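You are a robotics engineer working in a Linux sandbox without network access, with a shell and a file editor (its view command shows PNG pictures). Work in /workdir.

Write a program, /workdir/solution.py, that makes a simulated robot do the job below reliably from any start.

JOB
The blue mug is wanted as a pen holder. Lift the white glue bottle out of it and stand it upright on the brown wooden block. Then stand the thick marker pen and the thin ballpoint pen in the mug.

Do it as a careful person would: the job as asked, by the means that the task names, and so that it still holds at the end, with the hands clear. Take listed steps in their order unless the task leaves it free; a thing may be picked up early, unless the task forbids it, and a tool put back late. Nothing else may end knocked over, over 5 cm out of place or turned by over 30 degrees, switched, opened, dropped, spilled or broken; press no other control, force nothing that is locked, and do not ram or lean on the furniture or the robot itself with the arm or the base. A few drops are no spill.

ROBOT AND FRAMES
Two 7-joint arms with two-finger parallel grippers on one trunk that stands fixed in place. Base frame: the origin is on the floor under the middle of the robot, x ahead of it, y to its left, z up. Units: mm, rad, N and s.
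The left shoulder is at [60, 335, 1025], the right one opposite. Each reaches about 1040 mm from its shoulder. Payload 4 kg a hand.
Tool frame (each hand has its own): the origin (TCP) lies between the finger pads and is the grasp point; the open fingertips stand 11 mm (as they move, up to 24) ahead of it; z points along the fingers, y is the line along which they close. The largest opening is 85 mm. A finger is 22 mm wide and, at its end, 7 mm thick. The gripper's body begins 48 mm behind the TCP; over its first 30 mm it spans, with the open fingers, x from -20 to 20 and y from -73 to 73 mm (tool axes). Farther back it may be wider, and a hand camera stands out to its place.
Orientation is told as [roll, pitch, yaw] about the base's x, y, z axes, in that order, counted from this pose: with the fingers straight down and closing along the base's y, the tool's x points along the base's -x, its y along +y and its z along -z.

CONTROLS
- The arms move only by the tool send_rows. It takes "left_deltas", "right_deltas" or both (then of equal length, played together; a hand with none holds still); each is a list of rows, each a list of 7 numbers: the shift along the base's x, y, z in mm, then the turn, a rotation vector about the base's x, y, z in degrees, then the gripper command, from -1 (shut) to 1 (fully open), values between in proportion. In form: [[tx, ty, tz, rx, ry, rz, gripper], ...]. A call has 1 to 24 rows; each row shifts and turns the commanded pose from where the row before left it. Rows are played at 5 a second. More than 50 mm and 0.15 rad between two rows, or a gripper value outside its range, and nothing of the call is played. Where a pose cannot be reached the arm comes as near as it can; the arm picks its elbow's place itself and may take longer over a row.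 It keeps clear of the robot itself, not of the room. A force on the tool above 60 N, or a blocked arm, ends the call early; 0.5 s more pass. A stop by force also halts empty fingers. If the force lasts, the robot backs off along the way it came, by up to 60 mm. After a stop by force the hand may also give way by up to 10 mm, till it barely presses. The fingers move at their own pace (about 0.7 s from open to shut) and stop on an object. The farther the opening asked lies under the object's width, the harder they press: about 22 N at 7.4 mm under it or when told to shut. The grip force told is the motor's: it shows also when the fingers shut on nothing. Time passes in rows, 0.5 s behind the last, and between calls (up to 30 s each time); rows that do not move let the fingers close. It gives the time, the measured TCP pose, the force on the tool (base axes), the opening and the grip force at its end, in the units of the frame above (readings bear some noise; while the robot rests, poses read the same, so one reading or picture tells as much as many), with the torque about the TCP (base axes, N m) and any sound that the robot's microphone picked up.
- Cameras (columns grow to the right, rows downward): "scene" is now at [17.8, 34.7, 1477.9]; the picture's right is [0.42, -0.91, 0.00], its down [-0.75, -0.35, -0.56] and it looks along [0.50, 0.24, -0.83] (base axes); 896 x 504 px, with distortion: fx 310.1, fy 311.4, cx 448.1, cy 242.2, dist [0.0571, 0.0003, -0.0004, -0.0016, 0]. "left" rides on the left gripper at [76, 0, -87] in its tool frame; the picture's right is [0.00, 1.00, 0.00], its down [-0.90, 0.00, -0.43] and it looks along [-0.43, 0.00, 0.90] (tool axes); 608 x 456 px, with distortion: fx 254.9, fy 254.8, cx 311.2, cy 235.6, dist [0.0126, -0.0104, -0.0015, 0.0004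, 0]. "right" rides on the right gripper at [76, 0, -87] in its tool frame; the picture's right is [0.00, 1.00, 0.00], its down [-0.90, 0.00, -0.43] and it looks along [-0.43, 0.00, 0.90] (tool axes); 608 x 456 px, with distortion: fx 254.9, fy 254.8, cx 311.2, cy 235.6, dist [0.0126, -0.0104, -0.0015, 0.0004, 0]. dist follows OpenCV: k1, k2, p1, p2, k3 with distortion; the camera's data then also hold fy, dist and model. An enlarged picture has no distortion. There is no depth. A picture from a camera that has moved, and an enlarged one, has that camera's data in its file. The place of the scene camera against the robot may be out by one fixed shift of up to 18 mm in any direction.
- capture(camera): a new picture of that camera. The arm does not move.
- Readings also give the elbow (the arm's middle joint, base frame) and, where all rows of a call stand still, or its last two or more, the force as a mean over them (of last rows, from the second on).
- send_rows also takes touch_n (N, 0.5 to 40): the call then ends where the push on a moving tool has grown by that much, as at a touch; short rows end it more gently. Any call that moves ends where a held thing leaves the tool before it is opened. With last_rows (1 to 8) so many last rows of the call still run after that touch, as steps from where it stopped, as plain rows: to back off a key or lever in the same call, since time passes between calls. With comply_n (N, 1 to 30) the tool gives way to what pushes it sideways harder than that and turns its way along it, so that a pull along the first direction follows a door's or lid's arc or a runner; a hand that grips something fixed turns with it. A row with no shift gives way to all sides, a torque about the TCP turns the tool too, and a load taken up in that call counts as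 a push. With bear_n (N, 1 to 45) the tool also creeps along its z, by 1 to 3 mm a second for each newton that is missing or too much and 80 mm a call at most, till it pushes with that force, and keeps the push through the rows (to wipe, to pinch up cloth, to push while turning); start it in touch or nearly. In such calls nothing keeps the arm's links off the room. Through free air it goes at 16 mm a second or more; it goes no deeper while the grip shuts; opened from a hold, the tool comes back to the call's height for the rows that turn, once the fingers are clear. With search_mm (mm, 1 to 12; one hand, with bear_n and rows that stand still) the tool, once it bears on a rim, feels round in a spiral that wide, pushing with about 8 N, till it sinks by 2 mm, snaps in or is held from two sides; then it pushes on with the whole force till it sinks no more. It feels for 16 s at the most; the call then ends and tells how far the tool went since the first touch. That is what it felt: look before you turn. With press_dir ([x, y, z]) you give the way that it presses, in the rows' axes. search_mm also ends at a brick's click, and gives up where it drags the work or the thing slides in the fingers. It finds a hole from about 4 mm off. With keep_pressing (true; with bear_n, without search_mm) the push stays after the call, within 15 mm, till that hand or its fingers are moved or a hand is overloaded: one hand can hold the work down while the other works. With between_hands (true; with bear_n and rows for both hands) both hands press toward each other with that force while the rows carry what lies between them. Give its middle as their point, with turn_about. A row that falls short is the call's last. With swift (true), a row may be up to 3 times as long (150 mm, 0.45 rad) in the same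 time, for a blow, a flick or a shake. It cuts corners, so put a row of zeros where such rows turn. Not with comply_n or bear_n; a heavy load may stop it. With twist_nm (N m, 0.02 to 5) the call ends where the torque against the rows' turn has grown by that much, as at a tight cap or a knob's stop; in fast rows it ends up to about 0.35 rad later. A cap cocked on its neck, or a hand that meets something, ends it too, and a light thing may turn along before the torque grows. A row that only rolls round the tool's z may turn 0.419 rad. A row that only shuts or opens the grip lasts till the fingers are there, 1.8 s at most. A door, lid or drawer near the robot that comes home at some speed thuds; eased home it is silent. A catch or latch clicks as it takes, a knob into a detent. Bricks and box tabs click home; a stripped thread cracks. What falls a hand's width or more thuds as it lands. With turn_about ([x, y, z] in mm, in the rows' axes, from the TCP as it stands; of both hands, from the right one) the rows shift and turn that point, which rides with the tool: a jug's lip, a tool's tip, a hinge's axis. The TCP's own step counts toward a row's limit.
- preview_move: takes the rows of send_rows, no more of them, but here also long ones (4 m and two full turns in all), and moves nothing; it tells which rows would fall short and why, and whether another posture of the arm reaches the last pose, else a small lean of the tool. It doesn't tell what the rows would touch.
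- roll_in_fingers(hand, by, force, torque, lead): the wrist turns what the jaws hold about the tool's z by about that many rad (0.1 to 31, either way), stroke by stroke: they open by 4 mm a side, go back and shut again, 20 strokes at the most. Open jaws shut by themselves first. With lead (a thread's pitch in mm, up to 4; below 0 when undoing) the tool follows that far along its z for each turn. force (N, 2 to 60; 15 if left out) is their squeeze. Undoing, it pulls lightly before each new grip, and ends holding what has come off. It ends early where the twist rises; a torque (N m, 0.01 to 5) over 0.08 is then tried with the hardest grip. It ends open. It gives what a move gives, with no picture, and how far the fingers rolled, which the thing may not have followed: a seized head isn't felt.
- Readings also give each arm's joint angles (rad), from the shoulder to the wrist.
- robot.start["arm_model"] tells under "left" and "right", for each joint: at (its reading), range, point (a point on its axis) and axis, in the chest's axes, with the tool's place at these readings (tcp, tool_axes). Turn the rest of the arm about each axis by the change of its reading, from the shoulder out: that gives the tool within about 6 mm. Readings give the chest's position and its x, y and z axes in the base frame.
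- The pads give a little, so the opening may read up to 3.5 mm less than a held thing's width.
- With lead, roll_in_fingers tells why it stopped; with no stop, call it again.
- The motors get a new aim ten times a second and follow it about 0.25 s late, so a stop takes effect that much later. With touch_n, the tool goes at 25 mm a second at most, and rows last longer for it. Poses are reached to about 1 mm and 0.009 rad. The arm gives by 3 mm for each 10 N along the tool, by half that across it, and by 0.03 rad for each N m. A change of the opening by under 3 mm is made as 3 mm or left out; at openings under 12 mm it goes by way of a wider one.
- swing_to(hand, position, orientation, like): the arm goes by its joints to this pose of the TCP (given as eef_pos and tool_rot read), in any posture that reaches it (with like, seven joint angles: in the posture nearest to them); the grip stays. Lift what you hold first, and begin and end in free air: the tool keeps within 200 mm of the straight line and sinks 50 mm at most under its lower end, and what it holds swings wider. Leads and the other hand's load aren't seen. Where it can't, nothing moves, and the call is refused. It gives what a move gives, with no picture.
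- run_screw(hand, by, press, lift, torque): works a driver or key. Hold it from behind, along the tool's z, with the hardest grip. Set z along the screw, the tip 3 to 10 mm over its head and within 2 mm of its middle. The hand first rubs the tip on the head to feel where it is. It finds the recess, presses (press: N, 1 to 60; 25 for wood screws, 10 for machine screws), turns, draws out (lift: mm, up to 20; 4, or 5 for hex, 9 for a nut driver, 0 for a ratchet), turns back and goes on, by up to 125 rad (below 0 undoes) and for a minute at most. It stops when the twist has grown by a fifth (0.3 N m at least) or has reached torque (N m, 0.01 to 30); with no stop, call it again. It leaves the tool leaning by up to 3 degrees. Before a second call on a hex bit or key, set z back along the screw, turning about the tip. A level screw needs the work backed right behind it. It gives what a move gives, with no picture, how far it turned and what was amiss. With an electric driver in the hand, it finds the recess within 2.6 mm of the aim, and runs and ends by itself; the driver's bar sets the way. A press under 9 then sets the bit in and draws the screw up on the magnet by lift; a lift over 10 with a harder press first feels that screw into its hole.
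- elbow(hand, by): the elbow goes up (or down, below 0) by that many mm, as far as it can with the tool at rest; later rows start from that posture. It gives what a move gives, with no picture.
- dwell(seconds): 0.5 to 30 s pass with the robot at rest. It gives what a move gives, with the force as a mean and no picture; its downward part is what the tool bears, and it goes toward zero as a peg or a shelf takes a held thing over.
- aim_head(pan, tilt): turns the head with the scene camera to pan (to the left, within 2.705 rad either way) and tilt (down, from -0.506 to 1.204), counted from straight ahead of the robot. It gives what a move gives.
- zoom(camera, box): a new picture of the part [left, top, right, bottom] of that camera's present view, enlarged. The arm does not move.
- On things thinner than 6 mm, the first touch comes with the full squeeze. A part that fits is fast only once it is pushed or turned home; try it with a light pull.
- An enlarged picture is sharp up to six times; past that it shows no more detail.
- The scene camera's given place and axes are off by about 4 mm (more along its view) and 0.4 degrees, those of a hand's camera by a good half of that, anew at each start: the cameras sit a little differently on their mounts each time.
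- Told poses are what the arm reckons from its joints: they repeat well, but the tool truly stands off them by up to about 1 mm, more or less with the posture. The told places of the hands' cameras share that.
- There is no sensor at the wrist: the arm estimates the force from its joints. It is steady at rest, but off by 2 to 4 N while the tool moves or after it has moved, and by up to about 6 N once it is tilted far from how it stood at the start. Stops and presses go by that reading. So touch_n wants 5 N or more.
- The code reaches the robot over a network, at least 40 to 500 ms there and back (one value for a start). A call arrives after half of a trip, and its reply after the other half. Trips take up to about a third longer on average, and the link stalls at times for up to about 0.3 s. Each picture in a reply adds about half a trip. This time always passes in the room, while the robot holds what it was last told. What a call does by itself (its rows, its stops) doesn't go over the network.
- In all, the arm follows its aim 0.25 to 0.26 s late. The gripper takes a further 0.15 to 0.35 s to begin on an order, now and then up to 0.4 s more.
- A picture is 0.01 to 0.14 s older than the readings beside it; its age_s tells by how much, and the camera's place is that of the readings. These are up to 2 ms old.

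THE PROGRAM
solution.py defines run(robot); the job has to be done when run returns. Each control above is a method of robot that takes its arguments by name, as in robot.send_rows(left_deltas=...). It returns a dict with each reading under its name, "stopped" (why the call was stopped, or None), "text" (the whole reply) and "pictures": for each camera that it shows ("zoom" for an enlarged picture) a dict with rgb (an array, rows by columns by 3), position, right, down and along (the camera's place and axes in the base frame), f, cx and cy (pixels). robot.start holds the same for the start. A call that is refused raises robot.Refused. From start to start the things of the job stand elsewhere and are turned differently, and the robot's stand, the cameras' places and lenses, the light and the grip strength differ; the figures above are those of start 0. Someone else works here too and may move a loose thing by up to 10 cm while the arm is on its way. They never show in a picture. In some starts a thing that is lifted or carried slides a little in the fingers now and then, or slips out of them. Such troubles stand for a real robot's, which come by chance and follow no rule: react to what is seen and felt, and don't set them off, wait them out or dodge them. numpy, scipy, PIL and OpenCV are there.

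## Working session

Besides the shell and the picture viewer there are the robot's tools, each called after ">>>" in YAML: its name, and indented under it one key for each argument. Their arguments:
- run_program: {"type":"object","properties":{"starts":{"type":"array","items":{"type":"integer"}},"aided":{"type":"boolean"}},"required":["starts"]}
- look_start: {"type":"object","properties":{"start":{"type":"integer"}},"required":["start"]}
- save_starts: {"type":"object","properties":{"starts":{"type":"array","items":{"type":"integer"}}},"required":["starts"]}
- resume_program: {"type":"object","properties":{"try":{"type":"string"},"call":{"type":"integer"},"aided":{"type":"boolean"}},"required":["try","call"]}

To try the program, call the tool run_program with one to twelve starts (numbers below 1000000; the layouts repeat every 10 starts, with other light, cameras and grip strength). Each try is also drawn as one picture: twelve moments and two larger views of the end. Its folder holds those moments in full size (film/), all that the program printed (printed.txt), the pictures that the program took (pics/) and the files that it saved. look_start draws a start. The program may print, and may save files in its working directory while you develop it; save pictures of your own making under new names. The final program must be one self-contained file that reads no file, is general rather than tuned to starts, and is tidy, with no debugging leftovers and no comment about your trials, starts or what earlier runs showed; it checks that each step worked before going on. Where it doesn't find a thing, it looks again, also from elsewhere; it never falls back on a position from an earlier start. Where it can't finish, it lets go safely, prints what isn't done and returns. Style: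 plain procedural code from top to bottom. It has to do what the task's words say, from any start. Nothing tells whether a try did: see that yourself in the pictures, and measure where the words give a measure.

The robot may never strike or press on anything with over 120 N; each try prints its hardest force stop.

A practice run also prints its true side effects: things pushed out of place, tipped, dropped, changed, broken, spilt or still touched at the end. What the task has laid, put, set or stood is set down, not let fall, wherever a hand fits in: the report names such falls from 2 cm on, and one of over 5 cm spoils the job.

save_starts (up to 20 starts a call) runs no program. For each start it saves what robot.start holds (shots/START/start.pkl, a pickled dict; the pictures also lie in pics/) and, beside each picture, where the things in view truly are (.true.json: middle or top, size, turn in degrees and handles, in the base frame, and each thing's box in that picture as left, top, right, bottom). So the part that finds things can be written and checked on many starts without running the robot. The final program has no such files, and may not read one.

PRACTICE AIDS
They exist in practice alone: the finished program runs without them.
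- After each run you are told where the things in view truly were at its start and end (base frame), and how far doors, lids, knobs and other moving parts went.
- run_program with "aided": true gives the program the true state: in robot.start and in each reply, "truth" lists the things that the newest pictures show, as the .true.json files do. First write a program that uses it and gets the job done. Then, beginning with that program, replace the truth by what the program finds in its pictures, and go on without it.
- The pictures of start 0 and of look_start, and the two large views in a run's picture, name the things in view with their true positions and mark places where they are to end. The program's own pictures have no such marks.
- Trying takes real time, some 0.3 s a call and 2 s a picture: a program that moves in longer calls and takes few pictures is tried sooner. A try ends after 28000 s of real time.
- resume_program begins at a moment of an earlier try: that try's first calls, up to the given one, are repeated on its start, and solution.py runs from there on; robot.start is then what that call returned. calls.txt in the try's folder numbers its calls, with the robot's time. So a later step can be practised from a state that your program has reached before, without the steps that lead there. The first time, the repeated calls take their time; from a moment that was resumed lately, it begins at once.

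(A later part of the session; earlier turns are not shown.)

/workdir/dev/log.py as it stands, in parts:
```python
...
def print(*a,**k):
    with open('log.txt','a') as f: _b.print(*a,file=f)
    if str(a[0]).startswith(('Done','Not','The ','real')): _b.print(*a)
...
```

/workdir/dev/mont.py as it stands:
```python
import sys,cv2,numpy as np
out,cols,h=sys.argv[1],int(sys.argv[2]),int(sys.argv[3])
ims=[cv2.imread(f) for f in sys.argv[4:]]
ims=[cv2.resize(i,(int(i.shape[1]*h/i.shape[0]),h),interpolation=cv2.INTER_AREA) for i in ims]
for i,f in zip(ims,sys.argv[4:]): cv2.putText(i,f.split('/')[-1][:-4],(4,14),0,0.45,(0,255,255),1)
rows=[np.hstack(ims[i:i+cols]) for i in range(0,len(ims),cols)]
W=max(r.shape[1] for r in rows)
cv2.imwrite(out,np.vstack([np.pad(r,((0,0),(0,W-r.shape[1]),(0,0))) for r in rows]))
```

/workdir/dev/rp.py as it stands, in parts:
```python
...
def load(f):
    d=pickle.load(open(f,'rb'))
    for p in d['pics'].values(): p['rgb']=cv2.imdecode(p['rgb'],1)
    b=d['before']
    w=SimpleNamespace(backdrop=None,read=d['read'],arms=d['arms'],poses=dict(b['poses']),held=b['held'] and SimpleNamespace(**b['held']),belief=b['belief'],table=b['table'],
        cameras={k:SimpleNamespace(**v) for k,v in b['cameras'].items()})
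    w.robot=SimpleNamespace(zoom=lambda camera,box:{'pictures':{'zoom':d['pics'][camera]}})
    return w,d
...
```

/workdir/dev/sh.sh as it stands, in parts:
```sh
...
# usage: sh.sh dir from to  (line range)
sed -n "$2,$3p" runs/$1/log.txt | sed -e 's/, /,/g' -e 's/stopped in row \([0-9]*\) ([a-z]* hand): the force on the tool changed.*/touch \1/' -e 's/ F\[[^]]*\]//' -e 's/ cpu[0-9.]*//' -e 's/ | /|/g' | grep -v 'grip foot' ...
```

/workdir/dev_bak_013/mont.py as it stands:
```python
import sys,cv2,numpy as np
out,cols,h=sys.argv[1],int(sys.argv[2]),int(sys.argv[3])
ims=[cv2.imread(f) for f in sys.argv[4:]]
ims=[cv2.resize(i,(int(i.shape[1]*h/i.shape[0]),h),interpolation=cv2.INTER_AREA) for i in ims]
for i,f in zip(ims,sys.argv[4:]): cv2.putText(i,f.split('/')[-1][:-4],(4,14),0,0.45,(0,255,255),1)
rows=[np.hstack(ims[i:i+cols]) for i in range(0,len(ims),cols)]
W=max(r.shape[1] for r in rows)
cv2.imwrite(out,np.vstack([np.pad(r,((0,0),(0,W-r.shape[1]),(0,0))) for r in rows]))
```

>>> run_program:
  starts: [101,102,103,104,105,106,107,108,109,110]

```text
start 101: the program ran to its end; ended at 225 s after 127 calls; force stops 0; side effects: none; picture: runs/027_start101/film.png
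truly, at the start (base frame, mm): glue bottle middle [820.0, 120.0, 859.0], turned -90.0 degrees; burnishing block middle [866.0, -79.0, 776.0], turned -21.0 degrees; marker pen middle [677.0, 226.0, 774.0], turned -153.0 degrees; mug middle [820.0, 102.0, 812.0], turned -90.0 degrees; ballpoint pen middle [720.0, -40.0, 769.0], turned -90.0 degrees
truly, at the end (base frame, mm): glue bottle middle [866.0, -77.0, 874.0], turned -126.0 degrees; burnishing block middle [866.0, -79.0, 776.0], turned -21.0 degrees; marker pen middle [837.0, 120.0, 839.0], turned -19.0 degrees; mug middle [818.0, 106.0, 812.0], turned -88.0 degrees; ballpoint pen middle [828.0, 105.0, 829.0], turned 173.0 degrees; scrubbing brush middle [757.0, -210.0, 802.0], turned 0.0 degrees
truly, parts that move: desk lamp switch slides from 0 (shut) to 2 (open) mm: -0 at the start, -0 to -0 on the way, -0 at the end
Done: the glue bottle stands on the block, and both pens stand in the mug.
real 286 cpu 51

start 102: the program ran to its end; ended at 288 s after 149 calls; force stops 0; side effects: none; picture: runs/027_start102/film.png
truly, at the start (base frame, mm): glue bottle middle [820.0, 70.0, 859.0], turned -90.0 degrees; burnishing block middle [917.0, 100.0, 776.0], turned -85.0 degrees; marker pen middle [641.0, -152.0, 774.0], turned 123.0 degrees; mug middle [820.0, 52.0, 812.0], turned -90.0 degrees; ballpoint pen middle [720.0, -90.0, 769.0], turned -90.0 degrees
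truly, at the end (base frame, mm): glue bottle middle [918.0, 102.0, 874.0], turned -86.0 degrees; burnishing block middle [917.0, 100.0, 776.0], turned -85.0 degrees; marker pen middle [830.0, 87.0, 839.0], turned 78.0 degrees; mug middle [819.0, 52.0, 812.0], turned -90.0 degrees; ballpoint pen middle [819.0, 47.0, 830.0], turned 96.0 degrees; scrubbing brush middle [757.0, -260.0, 802.0], turned 0.0 degrees
truly, parts that move: desk lamp switch slides from 0 (shut) to 2 (open) mm: -0 at the start, -0 to -0 on the way, -0 at the end
Done: the glue bottle stands on the block, and both pens stand in the mug.
real 350 cpu 74

start 103: the program ran to its end; ended at 246 s after 139 calls; force stops 0; side effects: none; picture: runs/027_start103/film.png
truly, at the start (base frame, mm): glue bottle middle [720.0, 70.0, 859.0], turned -90.0 degrees; burnishing block middle [715.0, -96.0, 776.0], turned -92.0 degrees; marker pen middle [561.0, -74.0, 774.0], turned 60.0 degrees; mug middle [720.0, 52.0, 812.0], turned -90.0 degrees; ballpoint pen middle [620.0, -90.0, 769.0], turned -90.0 degrees; scrubbing brush middle [657.0, -260.0, 802.0], turned 0.0 degrees
truly, at the end (base frame, mm): glue bottle middle [716.0, -101.0, 874.0], turned -100.0 degrees; burnishing block middle [715.0, -96.0, 776.0], turned -92.0 degrees; marker pen middle [728.0, 89.0, 839.0], turned -108.0 degrees; mug middle [720.0, 52.0, 812.0], turned -90.0 degrees; ballpoint pen middle [736.0, 73.0, 827.0], turned -119.0 degrees; scrubbing brush middle [657.0, -260.0, 802.0], turned 0.0 degrees; belt blank middle [690.0, 456.0, 737.0], its own corners [[1100.0, 463.0, 770.0], [486.0, 473.0, 771.0], [466.0, 453.0, 489.0], [1010.0, 433.0, 773.0]], 100% lying open; belt blank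 middle [703.0, 433.0, 733.0], its own corners [[1125.0, 423.0, 761.0], [496.0, 471.0, 765.0], [486.0, 376.0, 491.0], [1036.0, 398.0, 769.0]], 100% lying open; belt blank middle [687.0, 447.0, 726.0], its own corners [[1102.0, 452.0, 761.0], [476.0, 438.0, 618.0], [482.0, 370.0, 459.0], [1015.0, 421.0, 772.0]], 100% lying open; belt blank middle [702.0, 460.0, 734.0], its own corners [[1127.0, 455.0, 762.0], [471.0, 423.0, 489.0], [470.0, 405.0, 494.0], [1035.0, 434.0, 770.0]], 100% lying open; belt blank middle [723.0, 438.0, 731.0], its own corners [[1180.0, 431.0, 761.0], [491.0, 474.0, 764.0], [484.0, 380.0, 473.0], [1119.0, 413.0, 766.0]], 100% lying open; belt blank middle [703.0, 432.0, 718.0], its own corners [[1143.0, 408.0, 761.0], [492.0, 462.0, 761.0], [488.0, 434.0, 418.0], [1083.0, 389.0, 761.0]], 100% lying open; belt blank middle [692.0, 498.0, 717.0], its own corners [[1063.0, 488.0, 772.0], [424.0, 524.0, 695.0], [422.0, 495.0, 389.0], [1152.0, 460.0, 766.0]], 100% lying open; belt blank middle [670.0, 447.0, 692.0], its own corners [[1093.0, 437.0, 769.0], [452.0, 493.0, 588.0], [455.0, 462.0, 319.0], [761.0, 398.0, 766.0]], 100% lying open
Done: the glue bottle stands on the block, and both pens stand in the mug.
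real 304 cpu 56

start 104: the program ran to its end; ended at 217 s after 126 calls; force stops 0; side effects: none; picture: runs/027_start104/film.png
truly, at the start (base frame, mm): glue bottle middle [720.0, 20.0, 859.0], turned -90.0 degrees; burnishing block middle [748.0, -173.0, 776.0], turned 145.0 degrees; marker pen middle [566.0, 81.0, 774.0], turned 113.0 degrees; mug middle [720.0, 2.0, 812.0], turned -90.0 degrees; ballpoint pen middle [620.0, -140.0, 769.0], turned -90.0 degrees
truly, at the end (base frame, mm): glue bottle middle [746.0, -174.0, 874.0], turned -83.0 degrees; burnishing block middle [748.0, -173.0, 776.0], turned 145.0 degrees; marker pen middle [725.0, 40.0, 839.0], turned -117.0 degrees; mug middle [720.0, 2.0, 812.0], turned -90.0 degrees; ballpoint pen middle [737.0, 25.0, 827.0], turned -116.0 degrees; scrubbing brush middle [657.0, -310.0, 802.0], turned 0.0 degrees; belt blank middle [690.0, 406.0, 737.0], its own corners [[1100.0, 413.0, 770.0], [486.0, 423.0, 771.0], [466.0, 403.0, 489.0], [1010.0, 383.0, 773.0]], 100% lying open; belt blank middle [687.0, 397.0, 726.0], its own corners [[1102.0, 402.0, 761.0], [476.0, 388.0, 618.0], [482.0, 320.0, 459.0], [1015.0, 371.0, 772.0]], 100% lying open; belt blank middle [702.0, 410.0, 734.0], its own corners [[1127.0, 405.0, 762.0], [471.0, 373.0, 489.0], [470.0, 355.0, 494.0], [1035.0, 384.0, 770.0]], 100% lying open; belt blank middle [703.0, 383.0, 733.0], its own corners [[1125.0, 373.0, 761.0], [496.0, 421.0, 765.0], [486.0, 326.0, 491.0], [1036.0, 348.0, 769.0]], 100% lying open; belt blank middle [692.0, 448.0, 717.0], its own corners [[1063.0, 438.0, 772.0], [424.0, 474.0, 695.0], [422.0, 445.0, 389.0], [1152.0, 410.0, 766.0]], 100% lying open; belt blank middle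 [723.0, 388.0, 731.0], its own corners [[1180.0, 381.0, 761.0], [491.0, 424.0, 764.0], [484.0, 330.0, 473.0], [1119.0, 363.0, 766.0]], 100% lying open; belt blank middle [701.0, 457.0, 718.0], its own corners [[1164.0, 472.0, 768.0], [425.0, 475.0, 404.0], [426.0, 457.0, 403.0], [983.0, 432.0, 770.0]], 100% lying open; belt blank middle [670.0, 397.0, 692.0], its own corners [[1093.0, 387.0, 769.0], [452.0, 443.0, 588.0], [455.0, 412.0, 319.0], [761.0, 348.0, 766.0]], 100% lying open; belt blank middle [692.0, 433.0, 718.0], its own corners [[707.0, 456.0, 766.0], [465.0, 437.0, 540.0], [470.0, 406.0, 410.0], [1044.0, 409.0, 770.0]], 100% lying open; belt blank middle [703.0, 382.0, 718.0], its own corners [[1143.0, 358.0, 761.0], [492.0, 412.0, 761.0], [488.0, 384.0, 418.0], [1083.0, 339.0, 761.0]], 100% lying open
truly, parts that move: desk lamp switch slides from 0 (shut) to 2 (open) mm: -0 at the start, -0 to -0 on the way, -0 at the end
Done: the glue bottle stands on the block, and both pens stand in the mug.
real 258 cpu 51

start 105: the program ran to its end; ended at 293 s after 139 calls; force stops 0; side effects: none; picture: runs/027_start105/film.png
truly, at the start (base frame, mm): glue bottle middle [820.0, 70.0, 859.0], turned -90.0 degrees; burnishing block middle [887.0, -125.0, 776.0], turned 177.0 degrees; marker pen middle [634.0, -50.0, 774.0], turned 72.0 degrees; mug middle [820.0, 52.0, 812.0], turned -90.0 degrees; ballpoint pen middle [720.0, -90.0, 769.0], turned -90.0 degrees
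truly, at the end (base frame, mm): glue bottle middle [889.0, -123.0, 874.0], turned -133.0 degrees; burnishing block middle [887.0, -125.0, 776.0], turned 177.0 degrees; marker pen middle [839.0, 77.0, 839.0], turned -164.0 degrees; mug middle [819.0, 52.0, 812.0], turned -90.0 degrees; ballpoint pen middle [822.0, 63.0, 822.0], turned 179.0 degrees; scrubbing brush middle [757.0, -260.0, 802.0], turned 0.0 degrees
truly, parts that move: desk lamp switch slides from 0 (shut) to 2 (open) mm: -0 at the start, -0 to -0 on the way, -0 at the end
Done: the glue bottle stands on the block, and both pens stand in the mug.
real 307 cpu 56

start 106: the program ran to its end; ended at 254 s after 141 calls; force stops 0; side effects: none; picture: runs/027_start106/film.png
truly, at the start (base frame, mm): glue bottle middle [770.0, 20.0, 859.0], turned -90.0 degrees; burnishing block middle [894.0, -84.0, 776.0], turned 98.0 degrees; marker pen middle [585.0, 33.0, 774.0], turned -83.0 degrees; mug middle [770.0, 2.0, 812.0], turned -90.0 degrees; ballpoint pen middle [670.0, -140.0, 769.0], turned -90.0 degrees
truly, at the end (base frame, mm): glue bottle middle [894.0, -83.0, 874.0], turned -93.0 degrees; burnishing block middle [894.0, -84.0, 776.0], turned 97.0 degrees; marker pen middle [790.0, 13.0, 840.0], turned 143.0 degrees; mug middle [770.0, 2.0, 812.0], turned -90.0 degrees; ballpoint pen middle [747.0, 13.0, 830.0], turned 9.0 degrees; scrubbing brush middle [707.0, -310.0, 802.0], turned 0.0 degrees; belt blank middle [740.0, 406.0, 737.0], its own corners [[1150.0, 414.0, 770.0], [536.0, 424.0, 771.0], [516.0, 403.0, 489.0], [1060.0, 383.0, 773.0]], 100% lying open; belt blank middle [737.0, 397.0, 726.0], its own corners [[1152.0, 402.0, 761.0],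 [526.0, 388.0, 618.0], [532.0, 320.0, 459.0], [1065.0, 371.0, 772.0]], 100% lying open
truly, parts that move: desk lamp switch slides from 0 (shut) to 2 (open) mm: -0 at the start, -0 to -0 on the way, -0 at the end; kitchen scale tare button slides from 0 (shut) to 2 (open) mm: -0 at the start, -0 to -0 on the way, -0 at the end
Done: the glue bottle stands on the block, and both pens stand in the mug.
real 328 cpu 66

start 107: the program ran to its end; ended at 323 s after 195 calls; force stops 0; side effects: none; picture: runs/027_start107/film.png
truly, at the start (base frame, mm): glue bottle middle [770.0, 20.0, 859.0], turned -90.0 degrees; burnishing block middle [832.0, -177.0, 776.0], turned 155.0 degrees; marker pen middle [631.0, 42.0, 774.0], turned -123.0 degrees; mug middle [770.0, 2.0, 812.0], turned -90.0 degrees; ballpoint pen middle [670.0, -140.0, 769.0], turned -90.0 degrees; scrubbing brush middle [707.0, -310.0, 802.0], turned 0.0 degrees
truly, at the end (base frame, mm): glue bottle middle [834.0, -179.0, 874.0], turned -75.0 degrees; burnishing block middle [832.0, -177.0, 776.0], turned 155.0 degrees; marker pen middle [787.0, 6.0, 839.0], turned 135.0 degrees; mug middle [770.0, 2.0, 812.0], turned -90.0 degrees; ballpoint pen middle [775.0, -4.0, 830.0], turned 142.0 degrees; scrubbing brush middle [707.0, -310.0, 802.0], turned 0.0 degrees; belt blank middle [740.0, 406.0, 737.0], its own corners [[1150.0, 413.0, 770.0], [536.0, 423.0, 771.0], [516.0, 403.0, 489.0], [1060.0, 383.0, 773.0]], 100% lying open; belt blank middle [737.0, 397.0, 726.0], its own corners [[1152.0, 402.0, 761.0], [526.0, 388.0, 618.0], [532.0, 320.0, 459.0], [1065.0, 371.0, 772.0]], 100% lying open
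truly, parts that move: desk lamp switch slides from 0 (shut) to 2 (open) mm: -0 at the start, -0 to -0 on the way, -0 at the end
The marker has left the fingers.
The marker has left the fingers.
Done: the glue bottle stands on the block, and both pens stand in the mug.
real 365 cpu 74

start 108: the program ran to its end; ended at 899 s after 467 calls; force stops 0; side effects: none; picture: runs/027_start108/film.png
truly, at the start (base frame, mm): glue bottle middle [820.0, 120.0, 859.0], turned -90.0 degrees; burnishing block middle [918.0, -76.0, 776.0], turned 91.0 degrees; marker pen middle [652.0, 195.0, 774.0], turned 74.0 degrees; mug middle [820.0, 102.0, 812.0], turned -90.0 degrees; ballpoint pen middle [720.0, -40.0, 769.0], turned -90.0 degrees
truly, at the end (base frame, mm): glue bottle middle [916.0, -75.0, 874.0], turned -93.0 degrees; burnishing block middle [918.0, -76.0, 776.0], turned 91.0 degrees; marker pen middle [811.0, 123.0, 839.0], turned 52.0 degrees; mug middle [820.0, 102.0, 812.0], turned -90.0 degrees; ballpoint pen middle [723.0, 184.0, 769.0], turned -64.0 degrees; scrubbing brush middle [757.0, -210.0, 802.0], turned 0.0 degrees
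truly, parts that move: desk lamp switch slides from 0 (shut) to 2 (open) mm: -0 at the start, -0 to -0 on the way, -0 at the end
Not done, or not to be seen: the ballpoint to the mug
real 817 cpu 156

start 109: the program ran to its end; ended at 277 s after 127 calls; force stops 0; side effects: none; picture: runs/027_start109/film.png
truly, at the start (base frame, mm): glue bottle middle [770.0, 70.0, 859.0], turned -90.0 degrees; burnishing block middle [852.0, -129.0, 776.0], turned 46.0 degrees; marker pen middle [681.0, 182.0, 774.0], turned 1.0 degrees; mug middle [770.0, 52.0, 812.0], turned -90.0 degrees; ballpoint pen middle [670.0, -90.0, 769.0], turned -90.0 degrees; scrubbing brush middle [707.0, -260.0, 802.0], turned 0.0 degrees
truly, at the end (base frame, mm): glue bottle middle [854.0, -126.0, 874.0], turned -109.0 degrees; burnishing block middle [852.0, -129.0, 776.0], turned 46.0 degrees; marker pen middle [777.0, 91.0, 839.0], turned -104.0 degrees; mug middle [770.0, 52.0, 812.0], turned -90.0 degrees; ballpoint pen middle [786.0, 75.0, 827.0], turned -117.0 degrees; scrubbing brush middle [707.0, -260.0, 802.0], turned 0.0 degrees
truly, parts that move: desk lamp switch slides from 0 (shut) to 2 (open) mm: -0 at the start, -0 to -0 on the way, -0 at the end
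Done: the glue bottle stands on the block, and both pens stand in the mug.
real 304 cpu 54

start 110: the program ran to its end; ended at 237 s after 128 calls; force stops 0; side effects: none; picture: runs/027_start110/film.png
truly, at the start (base frame, mm): glue bottle middle [770.0, 120.0, 859.0], turned -90.0 degrees; burnishing block middle [834.0, -59.0, 776.0], turned -85.0 degrees; marker pen middle [594.0, -38.0, 774.0], turned -115.0 degrees; mug middle [770.0, 102.0, 812.0], turned -90.0 degrees; ballpoint pen middle [670.0, -40.0, 769.0], turned -90.0 degrees
truly, at the end (base frame, mm): glue bottle middle [835.0, -56.0, 874.0], turned -95.0 degrees; burnishing block middle [834.0, -59.0, 776.0], turned -85.0 degrees; marker pen middle [791.0, 120.0, 839.0], turned -168.0 degrees; mug middle [770.0, 102.0, 812.0], turned -90.0 degrees; ballpoint pen middle [770.0, 124.0, 821.0], turned -154.0 degrees; scrubbing brush middle [707.0, -210.0, 802.0], turned 0.0 degrees
truly, parts that move: desk lamp switch slides from 0 (shut) to 2 (open) mm: -0 at the start, -0 to -0 on the way, -0 at the end
Done: the glue bottle stands on the block, and both pens stand in the mug.
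real 283 cpu 53
```

```bash
cd /workdir; grep -n "LOOK\|plan\|PLAN\|PREVIEW\|CLOSE\|STOP" runs/027_start108/log.txt | sed -n '28,90p' | sed -e 's/, /,/g' -e 's/ F\[[^]]*\]//' -e 's/ cpu[0-9.]*//' -e 's/ | /|/g' -e 's/|bot m[^|]*|blo m[^|]*//' | cut -c1-210
```

```text
65:LOOK11 tb765.1 |mug m0.86 s1.4|bot UNSEEN m0.48 s0.2|blo UNSEEN m0.77 s0.2|mar held m0.13 s0.5 @[809,128,839] y-61 e-84|bal m0.66 s1.9
74:LOOK12 tb765.0 |mug m0.89 s2.3|mar m0.61 s1.3 @[813,121,839] y-64 e-84|bal m0.67 s2.3
75:CLOSE_IN {'ballpoint'} None
76:  plan left cost1.95 goal[718,18,792,90,0,-36] ('left',-1,36,0,20) 
77:   PREVIEW left hand would fall short: row 15 (row 15: joint 1 at its end (1 is at the shoulder); short by 17.0 mm and 0.122 rad; another posture of the arm reaches the last pose)
78:  plan left cost2.03 goal[717,18,792,105,0,-36] ('left',-1,36,15,20) 
81:LOOK13 tb765.4 |mug m0.85 s2.1|mar m0.54 s1.1 @[811,117,834] y-178 e57|bal m0.67 s2.4
82:  plan left cost2.13 goal[717,18,792,105,0,-36] ('left',-1,36,15,20) 
84:LOOK14 tb765.5 |mug m0.87 s0.4|mar UNSEEN m0.30 s0.0|bal m0.70 s2.2
85:  plan left cost2.12 goal[717,17,792,105,0,-36] ('left',-1,36,15,20) 
88:   t206 l n24 [718,17,791,105,0,-36] w32.0 q[2.9,-1.3,2.0,1.1,0.7,0.8,-2.4] STOP stopped in row 20 (left hand): the force on the tool changed by as much as  
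92:LOOK15 tb765.7 |mug m0.87 s0.4|mar m0.70 s0.6 @[820,136,840] y52 e-77|bal held m0.44 s1.5 @[732,-37,795] y-75 e0
94:CLOSE_IN {'mug'} ballpoint
95:  plan left cost4.22 goal[786,88,890,34,4,64]  [49.2  4.1 -9.7 -2.3 -5.   7.6]
96:   PREVIEW left hand would fall short: row 3,4,5,6,7,8,9,10,11,12,13,14,15,16,17,18,19 (row 3: joint 1 at its end (1 is at the shoulder); short by 5.0 mm and 0.122 rad; another posture of the arm reaches the
97:  plan left cost6.43 goal[794,85,889,21,12,62]  [35.9 12.2 -7.5  1.7 -2.8  7.2]
98:   PREVIEW left hand would fall short: row 3,4,5,6,7,8,9,10,11,12,13,14,15,16,17,18,19 (row 3: joint 1 at its end (1 is at the shoulder); short by 14.0 mm and 0.122 rad; another posture of the arm reaches th
99:  NO PLAN
100:CLOSE_IN set() ballpoint
101:  plan left cost1.64 goal[622,145,794,-129,0,-35]  [-120.9    0.    89.5  -80.   234.1    0. ]
102:   PREVIEW left hand would fall short: row 8,9,10,11,12,13,14,15,16,17,18,19,20,21,22,23,24 (row 8: joint 1 at its end (1 is at the shoulder); short by 20.0 mm and 0.175 rad; another posture of the arm reac
103:  plan left cost1.67 goal[604,90,794,-142,0,-35]  [-127.5    0.    89.3  -80.   160.2    0. ]
104:   PREVIEW left hand would fall short: row 6,7,8,9,10,11,12,13,14,15,16,17,18,19,20,21,22,23,24 (row 6: joint 1 at its end (1 is at the shoulder); short by 29.0 mm and 0.192 rad; another posture of the arm 
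105:  plan left cost1.74 goal[649,144,795,-114,0,-35]  [-106.8    0.    89.   -80.   249.2    0. ]
106:   PREVIEW left hand would fall short: row 9,10,11,12,13,14,15,16,17,18,19,20,21,22,23,24 (row 9: joint 1 at its end (1 is at the shoulder); short by 19.0 mm and 0.175 rad; another posture of the arm reache
107:  plan left cost1.77 goal[620,13,796,-155,0,-34]  [-133.3    0.    88.3  -50.8   61.4    0. ]
108:   PREVIEW left hand would fall short: row 4,5,6,7,8,9,10,11,12,13,14,15,16,17,18,19,20,21,22,23,24 (row 4: joint 1 at its end (1 is at the shoulder); short by 15.0 mm and 0.105 rad; another posture of the 
109:  plan left cost1.77 goal[698,234,798,116,0,-33]  [132.3   0.   87.2 -26.2 132.2   0. ]
111:LOOK16 tb765.7 |mug m0.88 s1.1|mar m0.65 s0.7|bal held m0.47 s1.5 @[722,185,797] y-64 e-3
113:  plan left cost1.07 goal[698,234,798,116,0,-33]  [132.3   0.   87.2 -26.2 132.2   0. ]
116:   t236 l n24 [698,235,792,116,0,-33] w8.8 q[2.5,-1.2,2.1,1.4,0.7,0.7,-2.4] STOP stopped in row 22 (left hand): the force on the tool changed by as much as  
123:LOOK17 tb765.7 |mug m0.89 s1.8|mar m0.57 s1.1|bal m0.67 s2.1 @[722,183,770] y-65 e0
124:CLOSE_IN {'ballpoint'} None
125:  plan left cost1.21 goal[698,234,793,115,0,-36] ('left',-1,36,0,20) 
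128:LOOK18 tb765.7 |mug m0.90 s2.0|mar m0.67 s0.8|bal m0.68 s2.3
129:  plan left cost1.20 goal[698,233,793,116,0,-36] ('left',-1,36,0,20) 
131:LOOK19 tb765.7 |mug m0.88 s1.4|mar m0.68 s0.7|bal m0.66 s2.0
132:  plan left cost1.20 goal[698,233,793,116,0,-36] ('left',-1,36,0,20) 
135:   t288 l n24 [698,233,791,116,0,-36] w29.2 q[2.6,-1.1,2.5,1.4,-0.0,0.6,-1.8] STOP stopped in row 20 (left hand): the force on the tool changed by as much as  
139:LOOK20 tb765.7 |mug m0.88 s1.2|mar m0.68 s0.6|bal held m0.46 s1.5 @[721,183,795] y-65 e-0
141:CLOSE_IN {'mug'} ballpoint
142:  plan left cost6.16 goal[783,87,887,41,-1,63]  [56.9 -0.9 -9.8 -5.3 -7.6  4.9]
143:   PREVIEW left hand would fall short: row 6,7,8,9,10,11,12,13,14,15,16,17,18,19 (row 6: joint 1 at its end (1 is at the shoulder); short by 9.0 mm and 0.087 rad; another posture of the arm reaches the last
144:  plan left cost6.92 goal[796,81,892,23,13,60]  [38.4 13.3 -6.1 -3.4 -1.8 10. ]
145:   PREVIEW left hand would fall short: row 6,7,8,9,10,11,12,13,14,15,16,17,18,19 (row 6: joint 1 at its end (1 is at the shoulder); short by 15.0 mm and 0.105 rad; another posture of the arm reaches the las
146:  NO PLAN
147:CLOSE_IN set() ballpoint
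148:  plan left cost1.65 goal[632,157,795,-125,0,-35]  [-118.2    0.    88.7  -77.4  250.     0. ]
149:   PREVIEW left hand would fall short: row 12,13,14,15,16,17,18,19,20,21,22,23,24 (row 12: joint 1,6 at its end (1 is at the shoulder); short by 0.0 mm and 0.087 rad; another posture of the arm reaches the 
150:  plan left cost1.66 goal[613,94,795,-138,0,-35]  [-124.5    0.    88.9  -76.5  169.3    0. ]
151:   PREVIEW left hand would fall short: row 11,12,13,14,15,16,17,18,19,20,21,22,23,24 (row 11: joint 1,6 at its end (1 is at the shoulder); short by 6.0 mm and 0.192 rad; another posture of the arm reaches t
152:  plan left cost1.74 goal[604,77,795,-152,0,-35]  [-135.4    0.    88.9  -69.7  129.9    0. ]
153:   PREVIEW left hand would fall short: row 10,11,12,13,14,15,16,17,18,19,20,21,22,23,24 (row 10: joint 1,6 at its end (1 is at the shoulder); short by 4.0 mm and 0.105 rad; another posture of the arm reache
154:  plan left cost1.77 goal[698,234,798,116,0,-34]  [132.3   0.   87.2 -26.2 132.2   0. ]
157:   t308 l n24 [699,234,793,117,0,-34] w8.8 q[2.7,-1.0,2.5,1.4,-0.0,0.6,-1.9] STOP stopped in row 20 (left hand): the force on the tool changed by as much as  
164:LOOK21 tb765.7 |mug m0.89 s1.8|mar m0.56 s1.1|bal m0.68 s2.1
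165:CLOSE_IN {'ballpoint'} None
166:  plan left cost1.20 goal[697,236,793,116,0,-36] ('left',-1,36,0,20) 
169:LOOK22 tb765.7 |mug m0.91 s2.0|mar m0.67 s0.8|bal m0.69 s2.3
170:  plan left cost1.20 goal[697,235,793,117,0,-36] ('left',-1,36,0,20) 
172:LOOK23 tb765.8 |mug m0.89 s1.5|mar m0.69 s0.7|bal m0.66 s2.0
173:  plan left cost1.20 goal[697,236,793,116,0,-36] ('left',-1,36,0,20) 
176:   t359 l n24 [697,235,791,116,0,-36] w29.6 q[2.6,-1.1,2.4,1.4,0.0,0.6,-1.8] STOP stopped in row 18 (left hand): the force on the tool changed by as much as  
```

```bash
cd /workdir; grep "^   t\|elbow\|CLOSE" runs/027_start108/log.txt | sed -n '1,70p' | sed -e 's/, /,/g' -e 's/ F\[[^]]*\]//' -e 's/STOP.*/STOP/' | cut -c1-120; grep -h elbow runs/02[3-7]*/log.txt | awk -F'[][]' '{print $2}' | awk -F, '{print ($2<0?"NEG":"pos"), ($6<0?"flip":"")}' | sort | uniq -c; python - <<'EOF'
import pickle
s=pickle.load(open('/workdir/shots/0/start.pkl','rb')); m=s['arm_model']
for h in m: print(h,m[h]['range'],m[h]['at'],m[h]['axis'],m[h]['point'])
EOF
```

```text
   t6 l n22 [480,342,1081,-50,0,55] w85.2 q[1.4,-0.4,1.8,2.0,-0.7,0.9,1.8]  
   t12 r n22 [481,-338,1080,50,0,55] w85.2 q[-0.2,0.2,0.6,2.0,-1.1,1.3,2.1]  
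CLOSE_IN {'bottle'} None
   t27 r n19 [807,112,990,31,0,50] w70.0 q[0.7,0.9,0.4,1.0,-0.7,0.5,0.4]  
   t32 r n1 [813,116,986,31,0,50] w70.4 q[0.7,0.9,0.4,0.9,-0.7,0.5,0.4]  
   t36 r n15 [813,114,927,31,0,50] w70.0 q[0.7,1.0,0.3,1.0,-0.7,0.3,0.5]  
   t39 r n13 [813,116,915,31,0,50] w70.4 q[0.7,1.0,0.3,1.0,-0.7,0.3,0.5]  
   t41 r n1 [813,116,917,31,0,50] w30.4 q[0.7,1.0,0.3,1.0,-0.7,0.3,0.5]  
   t44 r n8 [813,116,976,31,0,50] w29.2 q[0.7,1.0,0.4,1.0,-0.7,0.4,0.5]  
CLOSE_IN {'block'} bottle
   t52 r n23 [909,-76,960,29,0,48] w29.2 q[0.3,1.0,0.3,0.8,-0.8,0.6,0.7]  
   t56 r n2 [909,-78,972,30,0,48] w29.2 q[0.3,1.0,0.3,0.8,-0.8,0.6,0.7]  
   t58 r n6 [911,-76,950,30,0,48] w29.2 q[0.3,1.0,0.3,0.8,-0.8,0.6,0.8]  
   t63 r n24 [911,-77,934,29,0,48] w29.2 q[0.3,1.0,0.2,0.8,-0.8,0.5,0.8] STOP
   t67 r n1 [911,-77,934,29,0,48] w54.8 q[0.3,1.0,0.2,0.8,-0.8,0.5,0.8]  
   t70 r n10 [891,-88,984,29,0,48] w54.8 q[0.3,0.9,0.2,0.9,-0.8,0.6,0.8]  
   t74 r n18 [480,-339,1080,50,0,55] w54.8 q[-0.4,0.2,0.3,2.0,-1.1,1.3,2.1]  
   t76 r n1 [480,-339,1080,50,0,55] w85.2 q[-0.4,0.2,0.3,2.0,-1.1,1.3,2.1]  
   elbow {'hand': 'right','by': 200} [-0.4,0.2,0.3,2.0,-1.1,1.3,2.1] None
CLOSE_IN {'marker'} None
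   t89 r n24 [612,69,901,-84,0,-23] w38.4 q[0.6,0.9,0.3,1.0,-0.6,1.2,-1.7]  
   t90 r n4 [635,137,902,-106,0,-36] w38.4 q[0.6,0.9,0.2,1.2,-0.9,0.8,-1.8]  
   t98 r n8 [634,140,836,-106,0,-36] w38.4 q[0.6,1.0,0.1,1.2,-0.9,0.7,-1.7]  
   t103 r n1 [634,139,836,-106,0,-36] w38.4 q[0.6,1.0,0.1,1.2,-0.9,0.7,-1.7]  
   t105 r n9 [634,138,802,-106,0,-36] w38.4 q[0.6,1.0,0.1,1.2,-1.0,0.6,-1.6]  
   t110 r n24 [635,139,790,-106,0,-36] w38.4 q[0.6,1.0,0.1,1.2,-1.0,0.6,-1.6] STOP
   t111 r n2 [634,139,792,-106,0,-36] w38.4 q[0.6,1.0,0.1,1.2,-1.0,0.6,-1.6]  
   t113 r n1 [634,139,792,-106,0,-36] w16.8 q[0.6,1.0,0.1,1.3,-1.0,0.6,-1.6]  
   t114 r n4 [634,139,817,-106,0,-36] w16.8 q[0.6,1.0,0.1,1.2,-1.0,0.7,-1.7]  
CLOSE_IN {'mug'} marker
   t124 r n24 [612,45,903,-43,-3,11] w16.8 q[0.8,1.0,0.4,0.7,-0.2,1.5,-1.3]  
   t130 r n24 [761,126,1013,22,-4,37] w16.8 q[0.7,1.0,0.2,0.6,0.0,0.9,-0.3]  
   t134 r n11 [790,129,1014,55,-5,51] w16.8 q[0.3,1.0,-0.4,0.9,-0.1,0.5,0.7]  
   t139 r n1 [791,128,1015,55,-5,51] w16.8 q[0.3,1.0,-0.4,0.9,-0.1,0.5,0.7]  
   t145 r n24 [795,120,918,55,-5,51] w16.8 q[0.2,1.1,-0.5,1.0,-0.1,0.3,0.8]  
   t146 r n2 [796,119,912,55,-5,51] w16.8 q[0.2,1.1,-0.5,1.0,-0.1,0.3,0.8]  
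   t149 r n12 [796,118,900,56,-5,51] w16.8 q[0.2,1.1,-0.5,1.0,-0.1,0.3,0.8]  
   t154 r n1 [796,118,900,56,-5,51] w29.6 q[0.2,1.1,-0.5,1.0,-0.1,0.3,0.8]  
   t156 r n10 [781,99,949,56,-5,51] w29.6 q[0.2,1.0,-0.5,1.1,-0.1,0.3,0.8]  
   t157 l n1 [480,341,1081,-50,0,55] w85.2 q[1.4,-0.4,1.8,2.0,-0.7,0.9,1.8]  
   elbow {'hand': 'left','by': 200} [1.8,-0.2,2.4,2.0,-0.9,1.1,2.0] None
   t164 r n19 [480,-340,1080,50,-1,55] w29.6 q[-1.0,0.2,-0.4,2.0,-1.0,1.1,2.1]  
   t166 r n1 [480,-340,1080,50,0,55] w84.8 q[-1.0,0.2,-0.4,2.0,-1.0,1.1,2.1]  
   elbow {'hand': 'right','by': 200} [-1.0,0.2,-0.4,2.0,-1.0,1.1,2.1] None
CLOSE_IN {'ballpoint'} None
   t181 l n24 [684,65,957,83,0,-23] w32.0 q[3.0,-1.1,1.9,0.7,0.7,1.5,-2.0]  
   t183 l n4 [717,18,958,105,0,-36] w32.0 q[2.9,-1.1,1.9,1.0,0.6,1.0,-2.4]  
   t193 l n13 [716,18,836,106,0,-36] w32.0 q[2.9,-1.3,2.0,1.1,0.7,0.8,-2.4]  
   t198 l n1 [718,17,838,105,0,-36] w32.0 q[2.9,-1.3,2.0,1.1,0.7,0.8,-2.4]  
   t201 l n9 [718,17,804,105,0,-36] w32.0 q[2.9,-1.3,2.0,1.1,0.7,0.8,-2.4]  
   t206 l n24 [718,17,791,105,0,-36] w32.0 q[2.9,-1.3,2.0,1.1,0.7,0.8,-2.4] STOP
   t207 l n2 [717,17,793,105,0,-36] w32.0 q[2.9,-1.3,2.0,1.1,0.7,0.8,-2.4]  
   t208 l n1 [717,17,793,105,0,-36] w9.2 q[2.9,-1.3,2.0,1.1,0.7,0.8,-2.4]  
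   t210 l n4 [717,17,818,105,0,-36] w9.2 q[2.9,-1.3,2.0,1.1,0.7,0.8,-2.4]  
CLOSE_IN {'mug'} ballpoint
CLOSE_IN set() ballpoint
   t222 l n17 [697,234,823,116,0,-33] w9.2 q[2.5,-1.2,2.0,1.4,0.7,0.8,-2.4]  
   t229 l n2 [699,234,833,116,0,-33] w9.2 q[2.5,-1.2,2.0,1.4,0.7,0.8,-2.4]  
   t231 l n6 [698,234,810,116,0,-33] w9.2 q[2.5,-1.2,2.0,1.4,0.7,0.7,-2.4]  
   t236 l n24 [698,235,792,116,0,-33] w8.8 q[2.5,-1.2,2.1,1.4,0.7,0.7,-2.4] STOP
   t237 l n1 [698,235,792,116,0,-33] w21.2 q[2.5,-1.2,2.1,1.4,0.7,0.7,-2.4]  
   t240 l n10 [691,249,845,116,0,-33] w21.2 q[2.4,-1.2,2.0,1.4,0.7,0.8,-2.4]  
   t246 l n24 [531,318,1022,-10,0,34] w21.2 q[2.0,-0.8,1.3,2.1,1.2,1.0,-0.9]  
   t248 l n7 [479,341,1080,-50,0,55] w21.2 q[1.7,-1.4,0.9,2.0,1.0,1.1,0.0]  
   t250 l n1 [480,341,1080,-50,0,55] w85.2 q[1.7,-1.4,0.9,2.0,1.0,1.1,0.0]  
   elbow {'hand': 'left','by': 200} [1.4,-0.9,1.3,2.0,0.2,0.7,0.9] None
CLOSE_IN {'ballpoint'} None
   t265 l n24 [660,252,908,87,0,-20] w29.2 q[2.8,-0.9,2.5,1.1,0.2,1.2,-1.7]  
   t267 l n5 [698,235,908,115,0,-36] w29.2 q[2.6,-0.9,2.4,1.4,-0.1,0.8,-1.9]  
   t275 l n8 [697,232,837,116,0,-36] w29.2 q[2.6,-1.0,2.4,1.4,-0.0,0.6,-1.8]  
     11 NEG 
     86 pos 
left [[-3.05433, 3.05433], [-2.19911, 2.19911], [-3.05433, 3.05433], [0.03491, 2.53073], [-3.05433, 3.05433], [-2.04204, 2.04204], [-3.05433, 3.05433]] [0.0192, 0.23161, -0.50213, 1.34216, 0.11065, 1.5968, 2.63213] [[0.0, 0.0, -1.0], [0.0192, 0.9998, 0.0], [0.2295, -0.0044, 0.9733], [0.4851, 0.8674, -0.1104], [0.8738, -0.4856, 0.0247], [0.4857, 0.8741, 0.0], [-0.0012, 0.0006, -1.0]] [[60.0, 330.0, -128.4], [60.1, 335.4, 0.0], [108.5, 340.8, 204.8], [153.7, 334.4, 410.2], [332.7, 227.6, 416.1], [425.2, 176.0, 418.7], [424.9, 176.0, 251.2]]
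right [[-3.05433, 3.05433], [-2.19911, 2.19911], [-3.05433, 3.05433], [0.03491, 2.53073], [-3.05433, 3.05433], [-2.04204, 2.04204], [-3.05433, 3.05433]] [0.08203, 0.32376, -0.57893, 1.29172, 0.17523, 1.57446, 2.50542] [[0.0, 0.0, 1.0], [-0.082, 0.9966, 0.0], [-0.3171, -0.0261, -0.948], [-0.5855, 0.7918, 0.1741], [-0.8046, -0.5938, -0.0052], [-0.5938, 0.8046, -0.0002], [-0.0013, -0.0007, 1.0]] [[60.0, -330.0, -128.4], [60.4, -335.4, 0.0], [127.7, -336.2, 199.4], [190.7, -325.7, 400.0], [354.6, -196.9, 402.2], [439.8, -133.8, 402.7], [439.9, -133.6, 235.3]]
```

```bash
cd /workdir; sed -n 50,74p runs/027_start108/log.txt | sed -e 's/, /,/g' -e 's/ F\[[^]]*\]//' -e 's/ cpu[0-9.]*//' -e 's/ | /|/g' -e 's/|bot [^|]*|blo [^|]*//' | cut -c1-190; python dev/mont.py my/a.png 1 330 runs/027_start108/look09.jpg runs/027_start108/look11.jpg runs/027_start108/look12.jpg; grep -h "plan.*\[.*\] *\[" runs/027_*/log.txt | awk '$3!=p {print} {p=$3}' | grep -v "0\.   *0\.   *0\." | grep -v "cost[-0]" | cut -c1-100 | awk 'NR<40'
```

```text
   t114 r n4 [634,139,817,-106,0,-36] w16.8 q[0.6,1.0,0.1,1.2,-1.0,0.7,-1.7]  
LOOK9 tb765.0 |mug m0.95 s1.3|mar held m0.72 s1.8 @[650,197,799] y74 e-0|bal m0.64 s0.6
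   grip foot [-92.   -0.   90.3] top [16.7  0.  10.2] axis [-46.1  -0.   34. ]
CLOSE_IN {'mug'} marker
  plan right cost1.63 goal[797,119,900,55,-5,51]  [23.8 -5.   2.6 -8.4  0.6 -0.7]
   t124 r n24 [612,45,903,-43,-3,11] w16.8 q[0.8,1.0,0.4,0.7,-0.2,1.5,-1.3]  
   t130 r n24 [761,126,1013,22,-4,37] w16.8 q[0.7,1.0,0.2,0.6,0.0,0.9,-0.3]  
   t134 r n11 [790,129,1014,55,-5,51] w16.8 q[0.3,1.0,-0.4,0.9,-0.1,0.5,0.7]  
LOOK10 tb765.1 |mug m0.86 s1.5|mar held m0.29 s1.0 @[803,139,954] y-61 e-85|bal m0.64 s1.9
   grip foot [-92.    0.   90.3] top [16.7  0.  10.2] axis [-46.1   0.   34. ]
  plan right cost0.93 goal[796,118,900,55,-5,51]  [23.8 -5.   2.6 -8.4  0.6 -0.7]
   t139 r n1 [791,128,1015,55,-5,51] w16.8 q[0.3,1.0,-0.4,0.9,-0.1,0.5,0.7]  
   t145 r n24 [795,120,918,55,-5,51] w16.8 q[0.2,1.1,-0.5,1.0,-0.1,0.3,0.8]  
   t146 r n2 [796,119,912,55,-5,51] w16.8 q[0.2,1.1,-0.5,1.0,-0.1,0.3,0.8]  
   t149 r n12 [796,118,900,56,-5,51] w16.8 q[0.2,1.1,-0.5,1.0,-0.1,0.3,0.8]  
LOOK11 tb765.1 |mug m0.86 s1.4|mar held m0.13 s0.5 @[809,128,839] y-61 e-84|bal m0.66 s1.9
   grip foot [-92.    0.   90.3] top [16.7  0.  10.2] axis [-46.1   0.   34. ]
   t154 r n1 [796,118,900,56,-5,51] w29.6 q[0.2,1.1,-0.5,1.0,-0.1,0.3,0.8]  
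   t156 r n10 [781,99,949,56,-5,51] w29.6 q[0.2,1.0,-0.5,1.1,-0.1,0.3,0.8]  
   t157 l n1 [480,341,1081,-50,0,55] w85.2 q[1.4,-0.4,1.8,2.0,-0.7,0.9,1.8]  
   elbow {'hand': 'left','by': 200} [1.8,-0.2,2.4,2.0,-0.9,1.1,2.0] None
   t164 r n19 [480,-340,1080,50,-1,55] w29.6 q[-1.0,0.2,-0.4,2.0,-1.0,1.1,2.1]  
   t166 r n1 [480,-340,1080,50,0,55] w84.8 q[-1.0,0.2,-0.4,2.0,-1.0,1.1,2.1]  
   elbow {'hand': 'right','by': 200} [-1.0,0.2,-0.4,2.0,-1.0,1.1,2.1] None
LOOK12 tb765.0 |mug m0.89 s2.3|mar m0.61 s1.3 @[813,121,839] y-64 e-84|bal m0.67 s2.3
  plan left cost1.38 goal[823, 127, 902, -20, 0, 44]  [-4.7 -0.3 10.   0.3  3.6  0.2] cpu0.5
  plan left cost4.28 goal[792, 96, 892, 7, 4, 50]  [ 24.    4.2   3.9 -10.8 -15.5   5.4] cpu0.9
  plan left cost3.32 goal[797, 97, 894, 7, 4, 49]  [ 24.    4.2   3.9 -10.8 -15.5   5.4] cpu0.9
  plan left cost3.34 goal[796, 97, 894, 7, 4, 49]  [ 24.    4.2   3.9 -10.8 -15.5   5.4] cpu1.1
  plan right cost1.84 goal[815, 77, 905, 27, -6, 49]  [-0.9 -5.7  5.4  3.5  0.5  7.6] cpu0.6
  plan right cost1.13 goal[812, 78, 910, 27, -6, 49]  [-0.9 -5.7  5.4  3.5  0.5  7.6] cpu0.5
  plan left cost5.24 goal[816, 63, 901, -1, -5, 44]  [ 19.1  -5.3   4.1  11.2 -17.8  10. ] cpu0.9
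  plan left cost2.35 goal[794, 43, 900, 9, 7, 50]  [28.9  7.4 -1.4 -4.4 -9.1  7.9] cpu0.7
  plan left cost1.68 goal[795, 44, 900, 9, 7, 50]  [28.9  7.4 -1.4 -4.4 -9.1  7.9] cpu1.0
  plan right cost1.45 goal[721, 78, 901, 42, -2, 43]  [11.  -2.1 10.   2.3 -0.5 -0.1] cpu0.6
  plan left cost4.20 goal[708, 51, 893, 5, 1, 44]  [ 27.7   0.8   4.1   2.  -19.1   4.7] cpu0.9
  plan left cost2.80 goal[711, 48, 897, 5, 1, 44]  [ 27.7   0.8   4.1   2.  -19.1   4.7] cpu0.9
  plan left cost2.83 goal[711, 48, 897, 5, 1, 44]  [ 27.7   0.8   4.1   2.  -19.1   4.7] cpu0.9
  plan right cost1.69 goal[721, 24, 901, 58, 0, 44]  [29.8  0.2  9.6 -3.4  1.  -0.7] cpu0.6
  plan right cost1.00 goal[719, 24, 899, 58, 0, 43]  [29.8  0.2  9.6 -3.4  1.  -0.7] cpu0.4
  plan left cost3.84 goal[718, 6, 899, 11, 0, 49]  [ 37.2  -0.    4.9   6.6 -15.8   9.4] cpu0.9
  plan left cost2.75 goal[720, 2, 897, 11, 0, 47]  [ 37.2  -0.    4.9   6.6 -15.8   9.4] cpu0.8
  plan left cost2.76 goal[720, 2, 897, 11, 0, 47]  [ 37.2  -0.    4.9   6.6 -15.8   9.4] cpu0.9
  plan right cost1.68 goal[828, 61, 903, 44, 5, 52]  [15.6  5.5  8.1  0.4  0.4  4.4] cpu0.6
  plan left cost4.57 goal[781, 51, 892, 14, 1, 54]  [ 34.6   0.8   0.1 -17.9 -11.1   4.6] cpu0.7
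  plan left cost4.18 goal[781, 53, 892, 14, 1, 54]  [ 34.6   0.8   0.1 -17.9 -11.1   4.6] cpu1.0
  plan left cost4.15 goal[781, 53, 892, 14, 1, 54]  [ 34.6   0.8   0.1 -17.9 -11.1   4.6] cpu1.1
  plan left cost1.42 goal[774, 12, 900, -5, 4, 47]  [18.6  3.7  7.1  5.1  0.2 -0.1] cpu0.5
  plan left cost3.67 goal[749, 33, 896, -74, 2, 58]  [-49.    2.4   1.7 -15.2  -4.6  10. ] cpu0.9
  plan left cost2.75 goal[747, 34, 898, -74, 2, 58]  [-49.    2.4   1.7 -15.2  -4.6  10. ] cpu0.8
  plan left cost2.74 goal[747, 35, 898, -74, 2, 58]  [-49.    2.4   1.7 -15.2  -4.6  10. ] cpu1.2
  plan left cost1.57 goal[770, 10, 902, -19, 3, 44]  [ 5.1  2.8  9.9 -3.8 -3.4  0.1] cpu0.6
  plan left cost1.36 goal[774, 14, 899, -5, 2, 46]  [19.2  2.3  8.   2.2 -1.2 -2.3] cpu0.6
  plan left cost1.44 goal[768, 7, 903, -7, 6, 47]  [16.9  5.7  6.5  1.2 -1.   0.6] cpu0.6
  plan left cost4.84 goal[741, -8, 892, 14, 2, 53]  [ 39.2   2.4   0.4 -10.6 -17.2   5.5] cpu0.8
  plan left cost4.57 goal[742, -6, 892, 14, 2, 53]  [ 39.2   2.4   0.4 -10.6 -17.2   5.5] cpu0.8
  plan right cost1.63 goal[797, 119, 900, 55, -5, 51]  [23.8 -5.   2.6 -8.4  0.6 -0.7] cpu0.5
  plan left cost4.22 goal[786, 88, 890, 34, 4, 64]  [49.2  4.1 -9.7 -2.3 -5.   7.6] cpu1.1
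  plan left cost6.43 goal[794, 85, 889, 21, 12, 62]  [35.9 12.2 -7.5  1.7 -2.8  7.2] cpu1.1
  plan left cost1.64 goal[622, 145, 794, -129, 0, -35]  [-120.9    0.    89.5  -80.   234.1    0. ] 
  plan left cost1.67 goal[604, 90, 794, -142, 0, -35]  [-127.5    0.    89.3  -80.   160.2    0. ] c
  plan left cost1.74 goal[649, 144, 795, -114, 0, -35]  [-106.8    0.    89.   -80.   249.2    0. ] 
  plan left cost1.77 goal[620, 13, 796, -155, 0, -34]  [-133.3    0.    88.3  -50.8   61.4    0. ] c
  plan left cost1.07 goal[698, 234, 798, 116, 0, -33]  [132.3   0.   87.2 -26.2 132.2   0. ] cpu0.7
```

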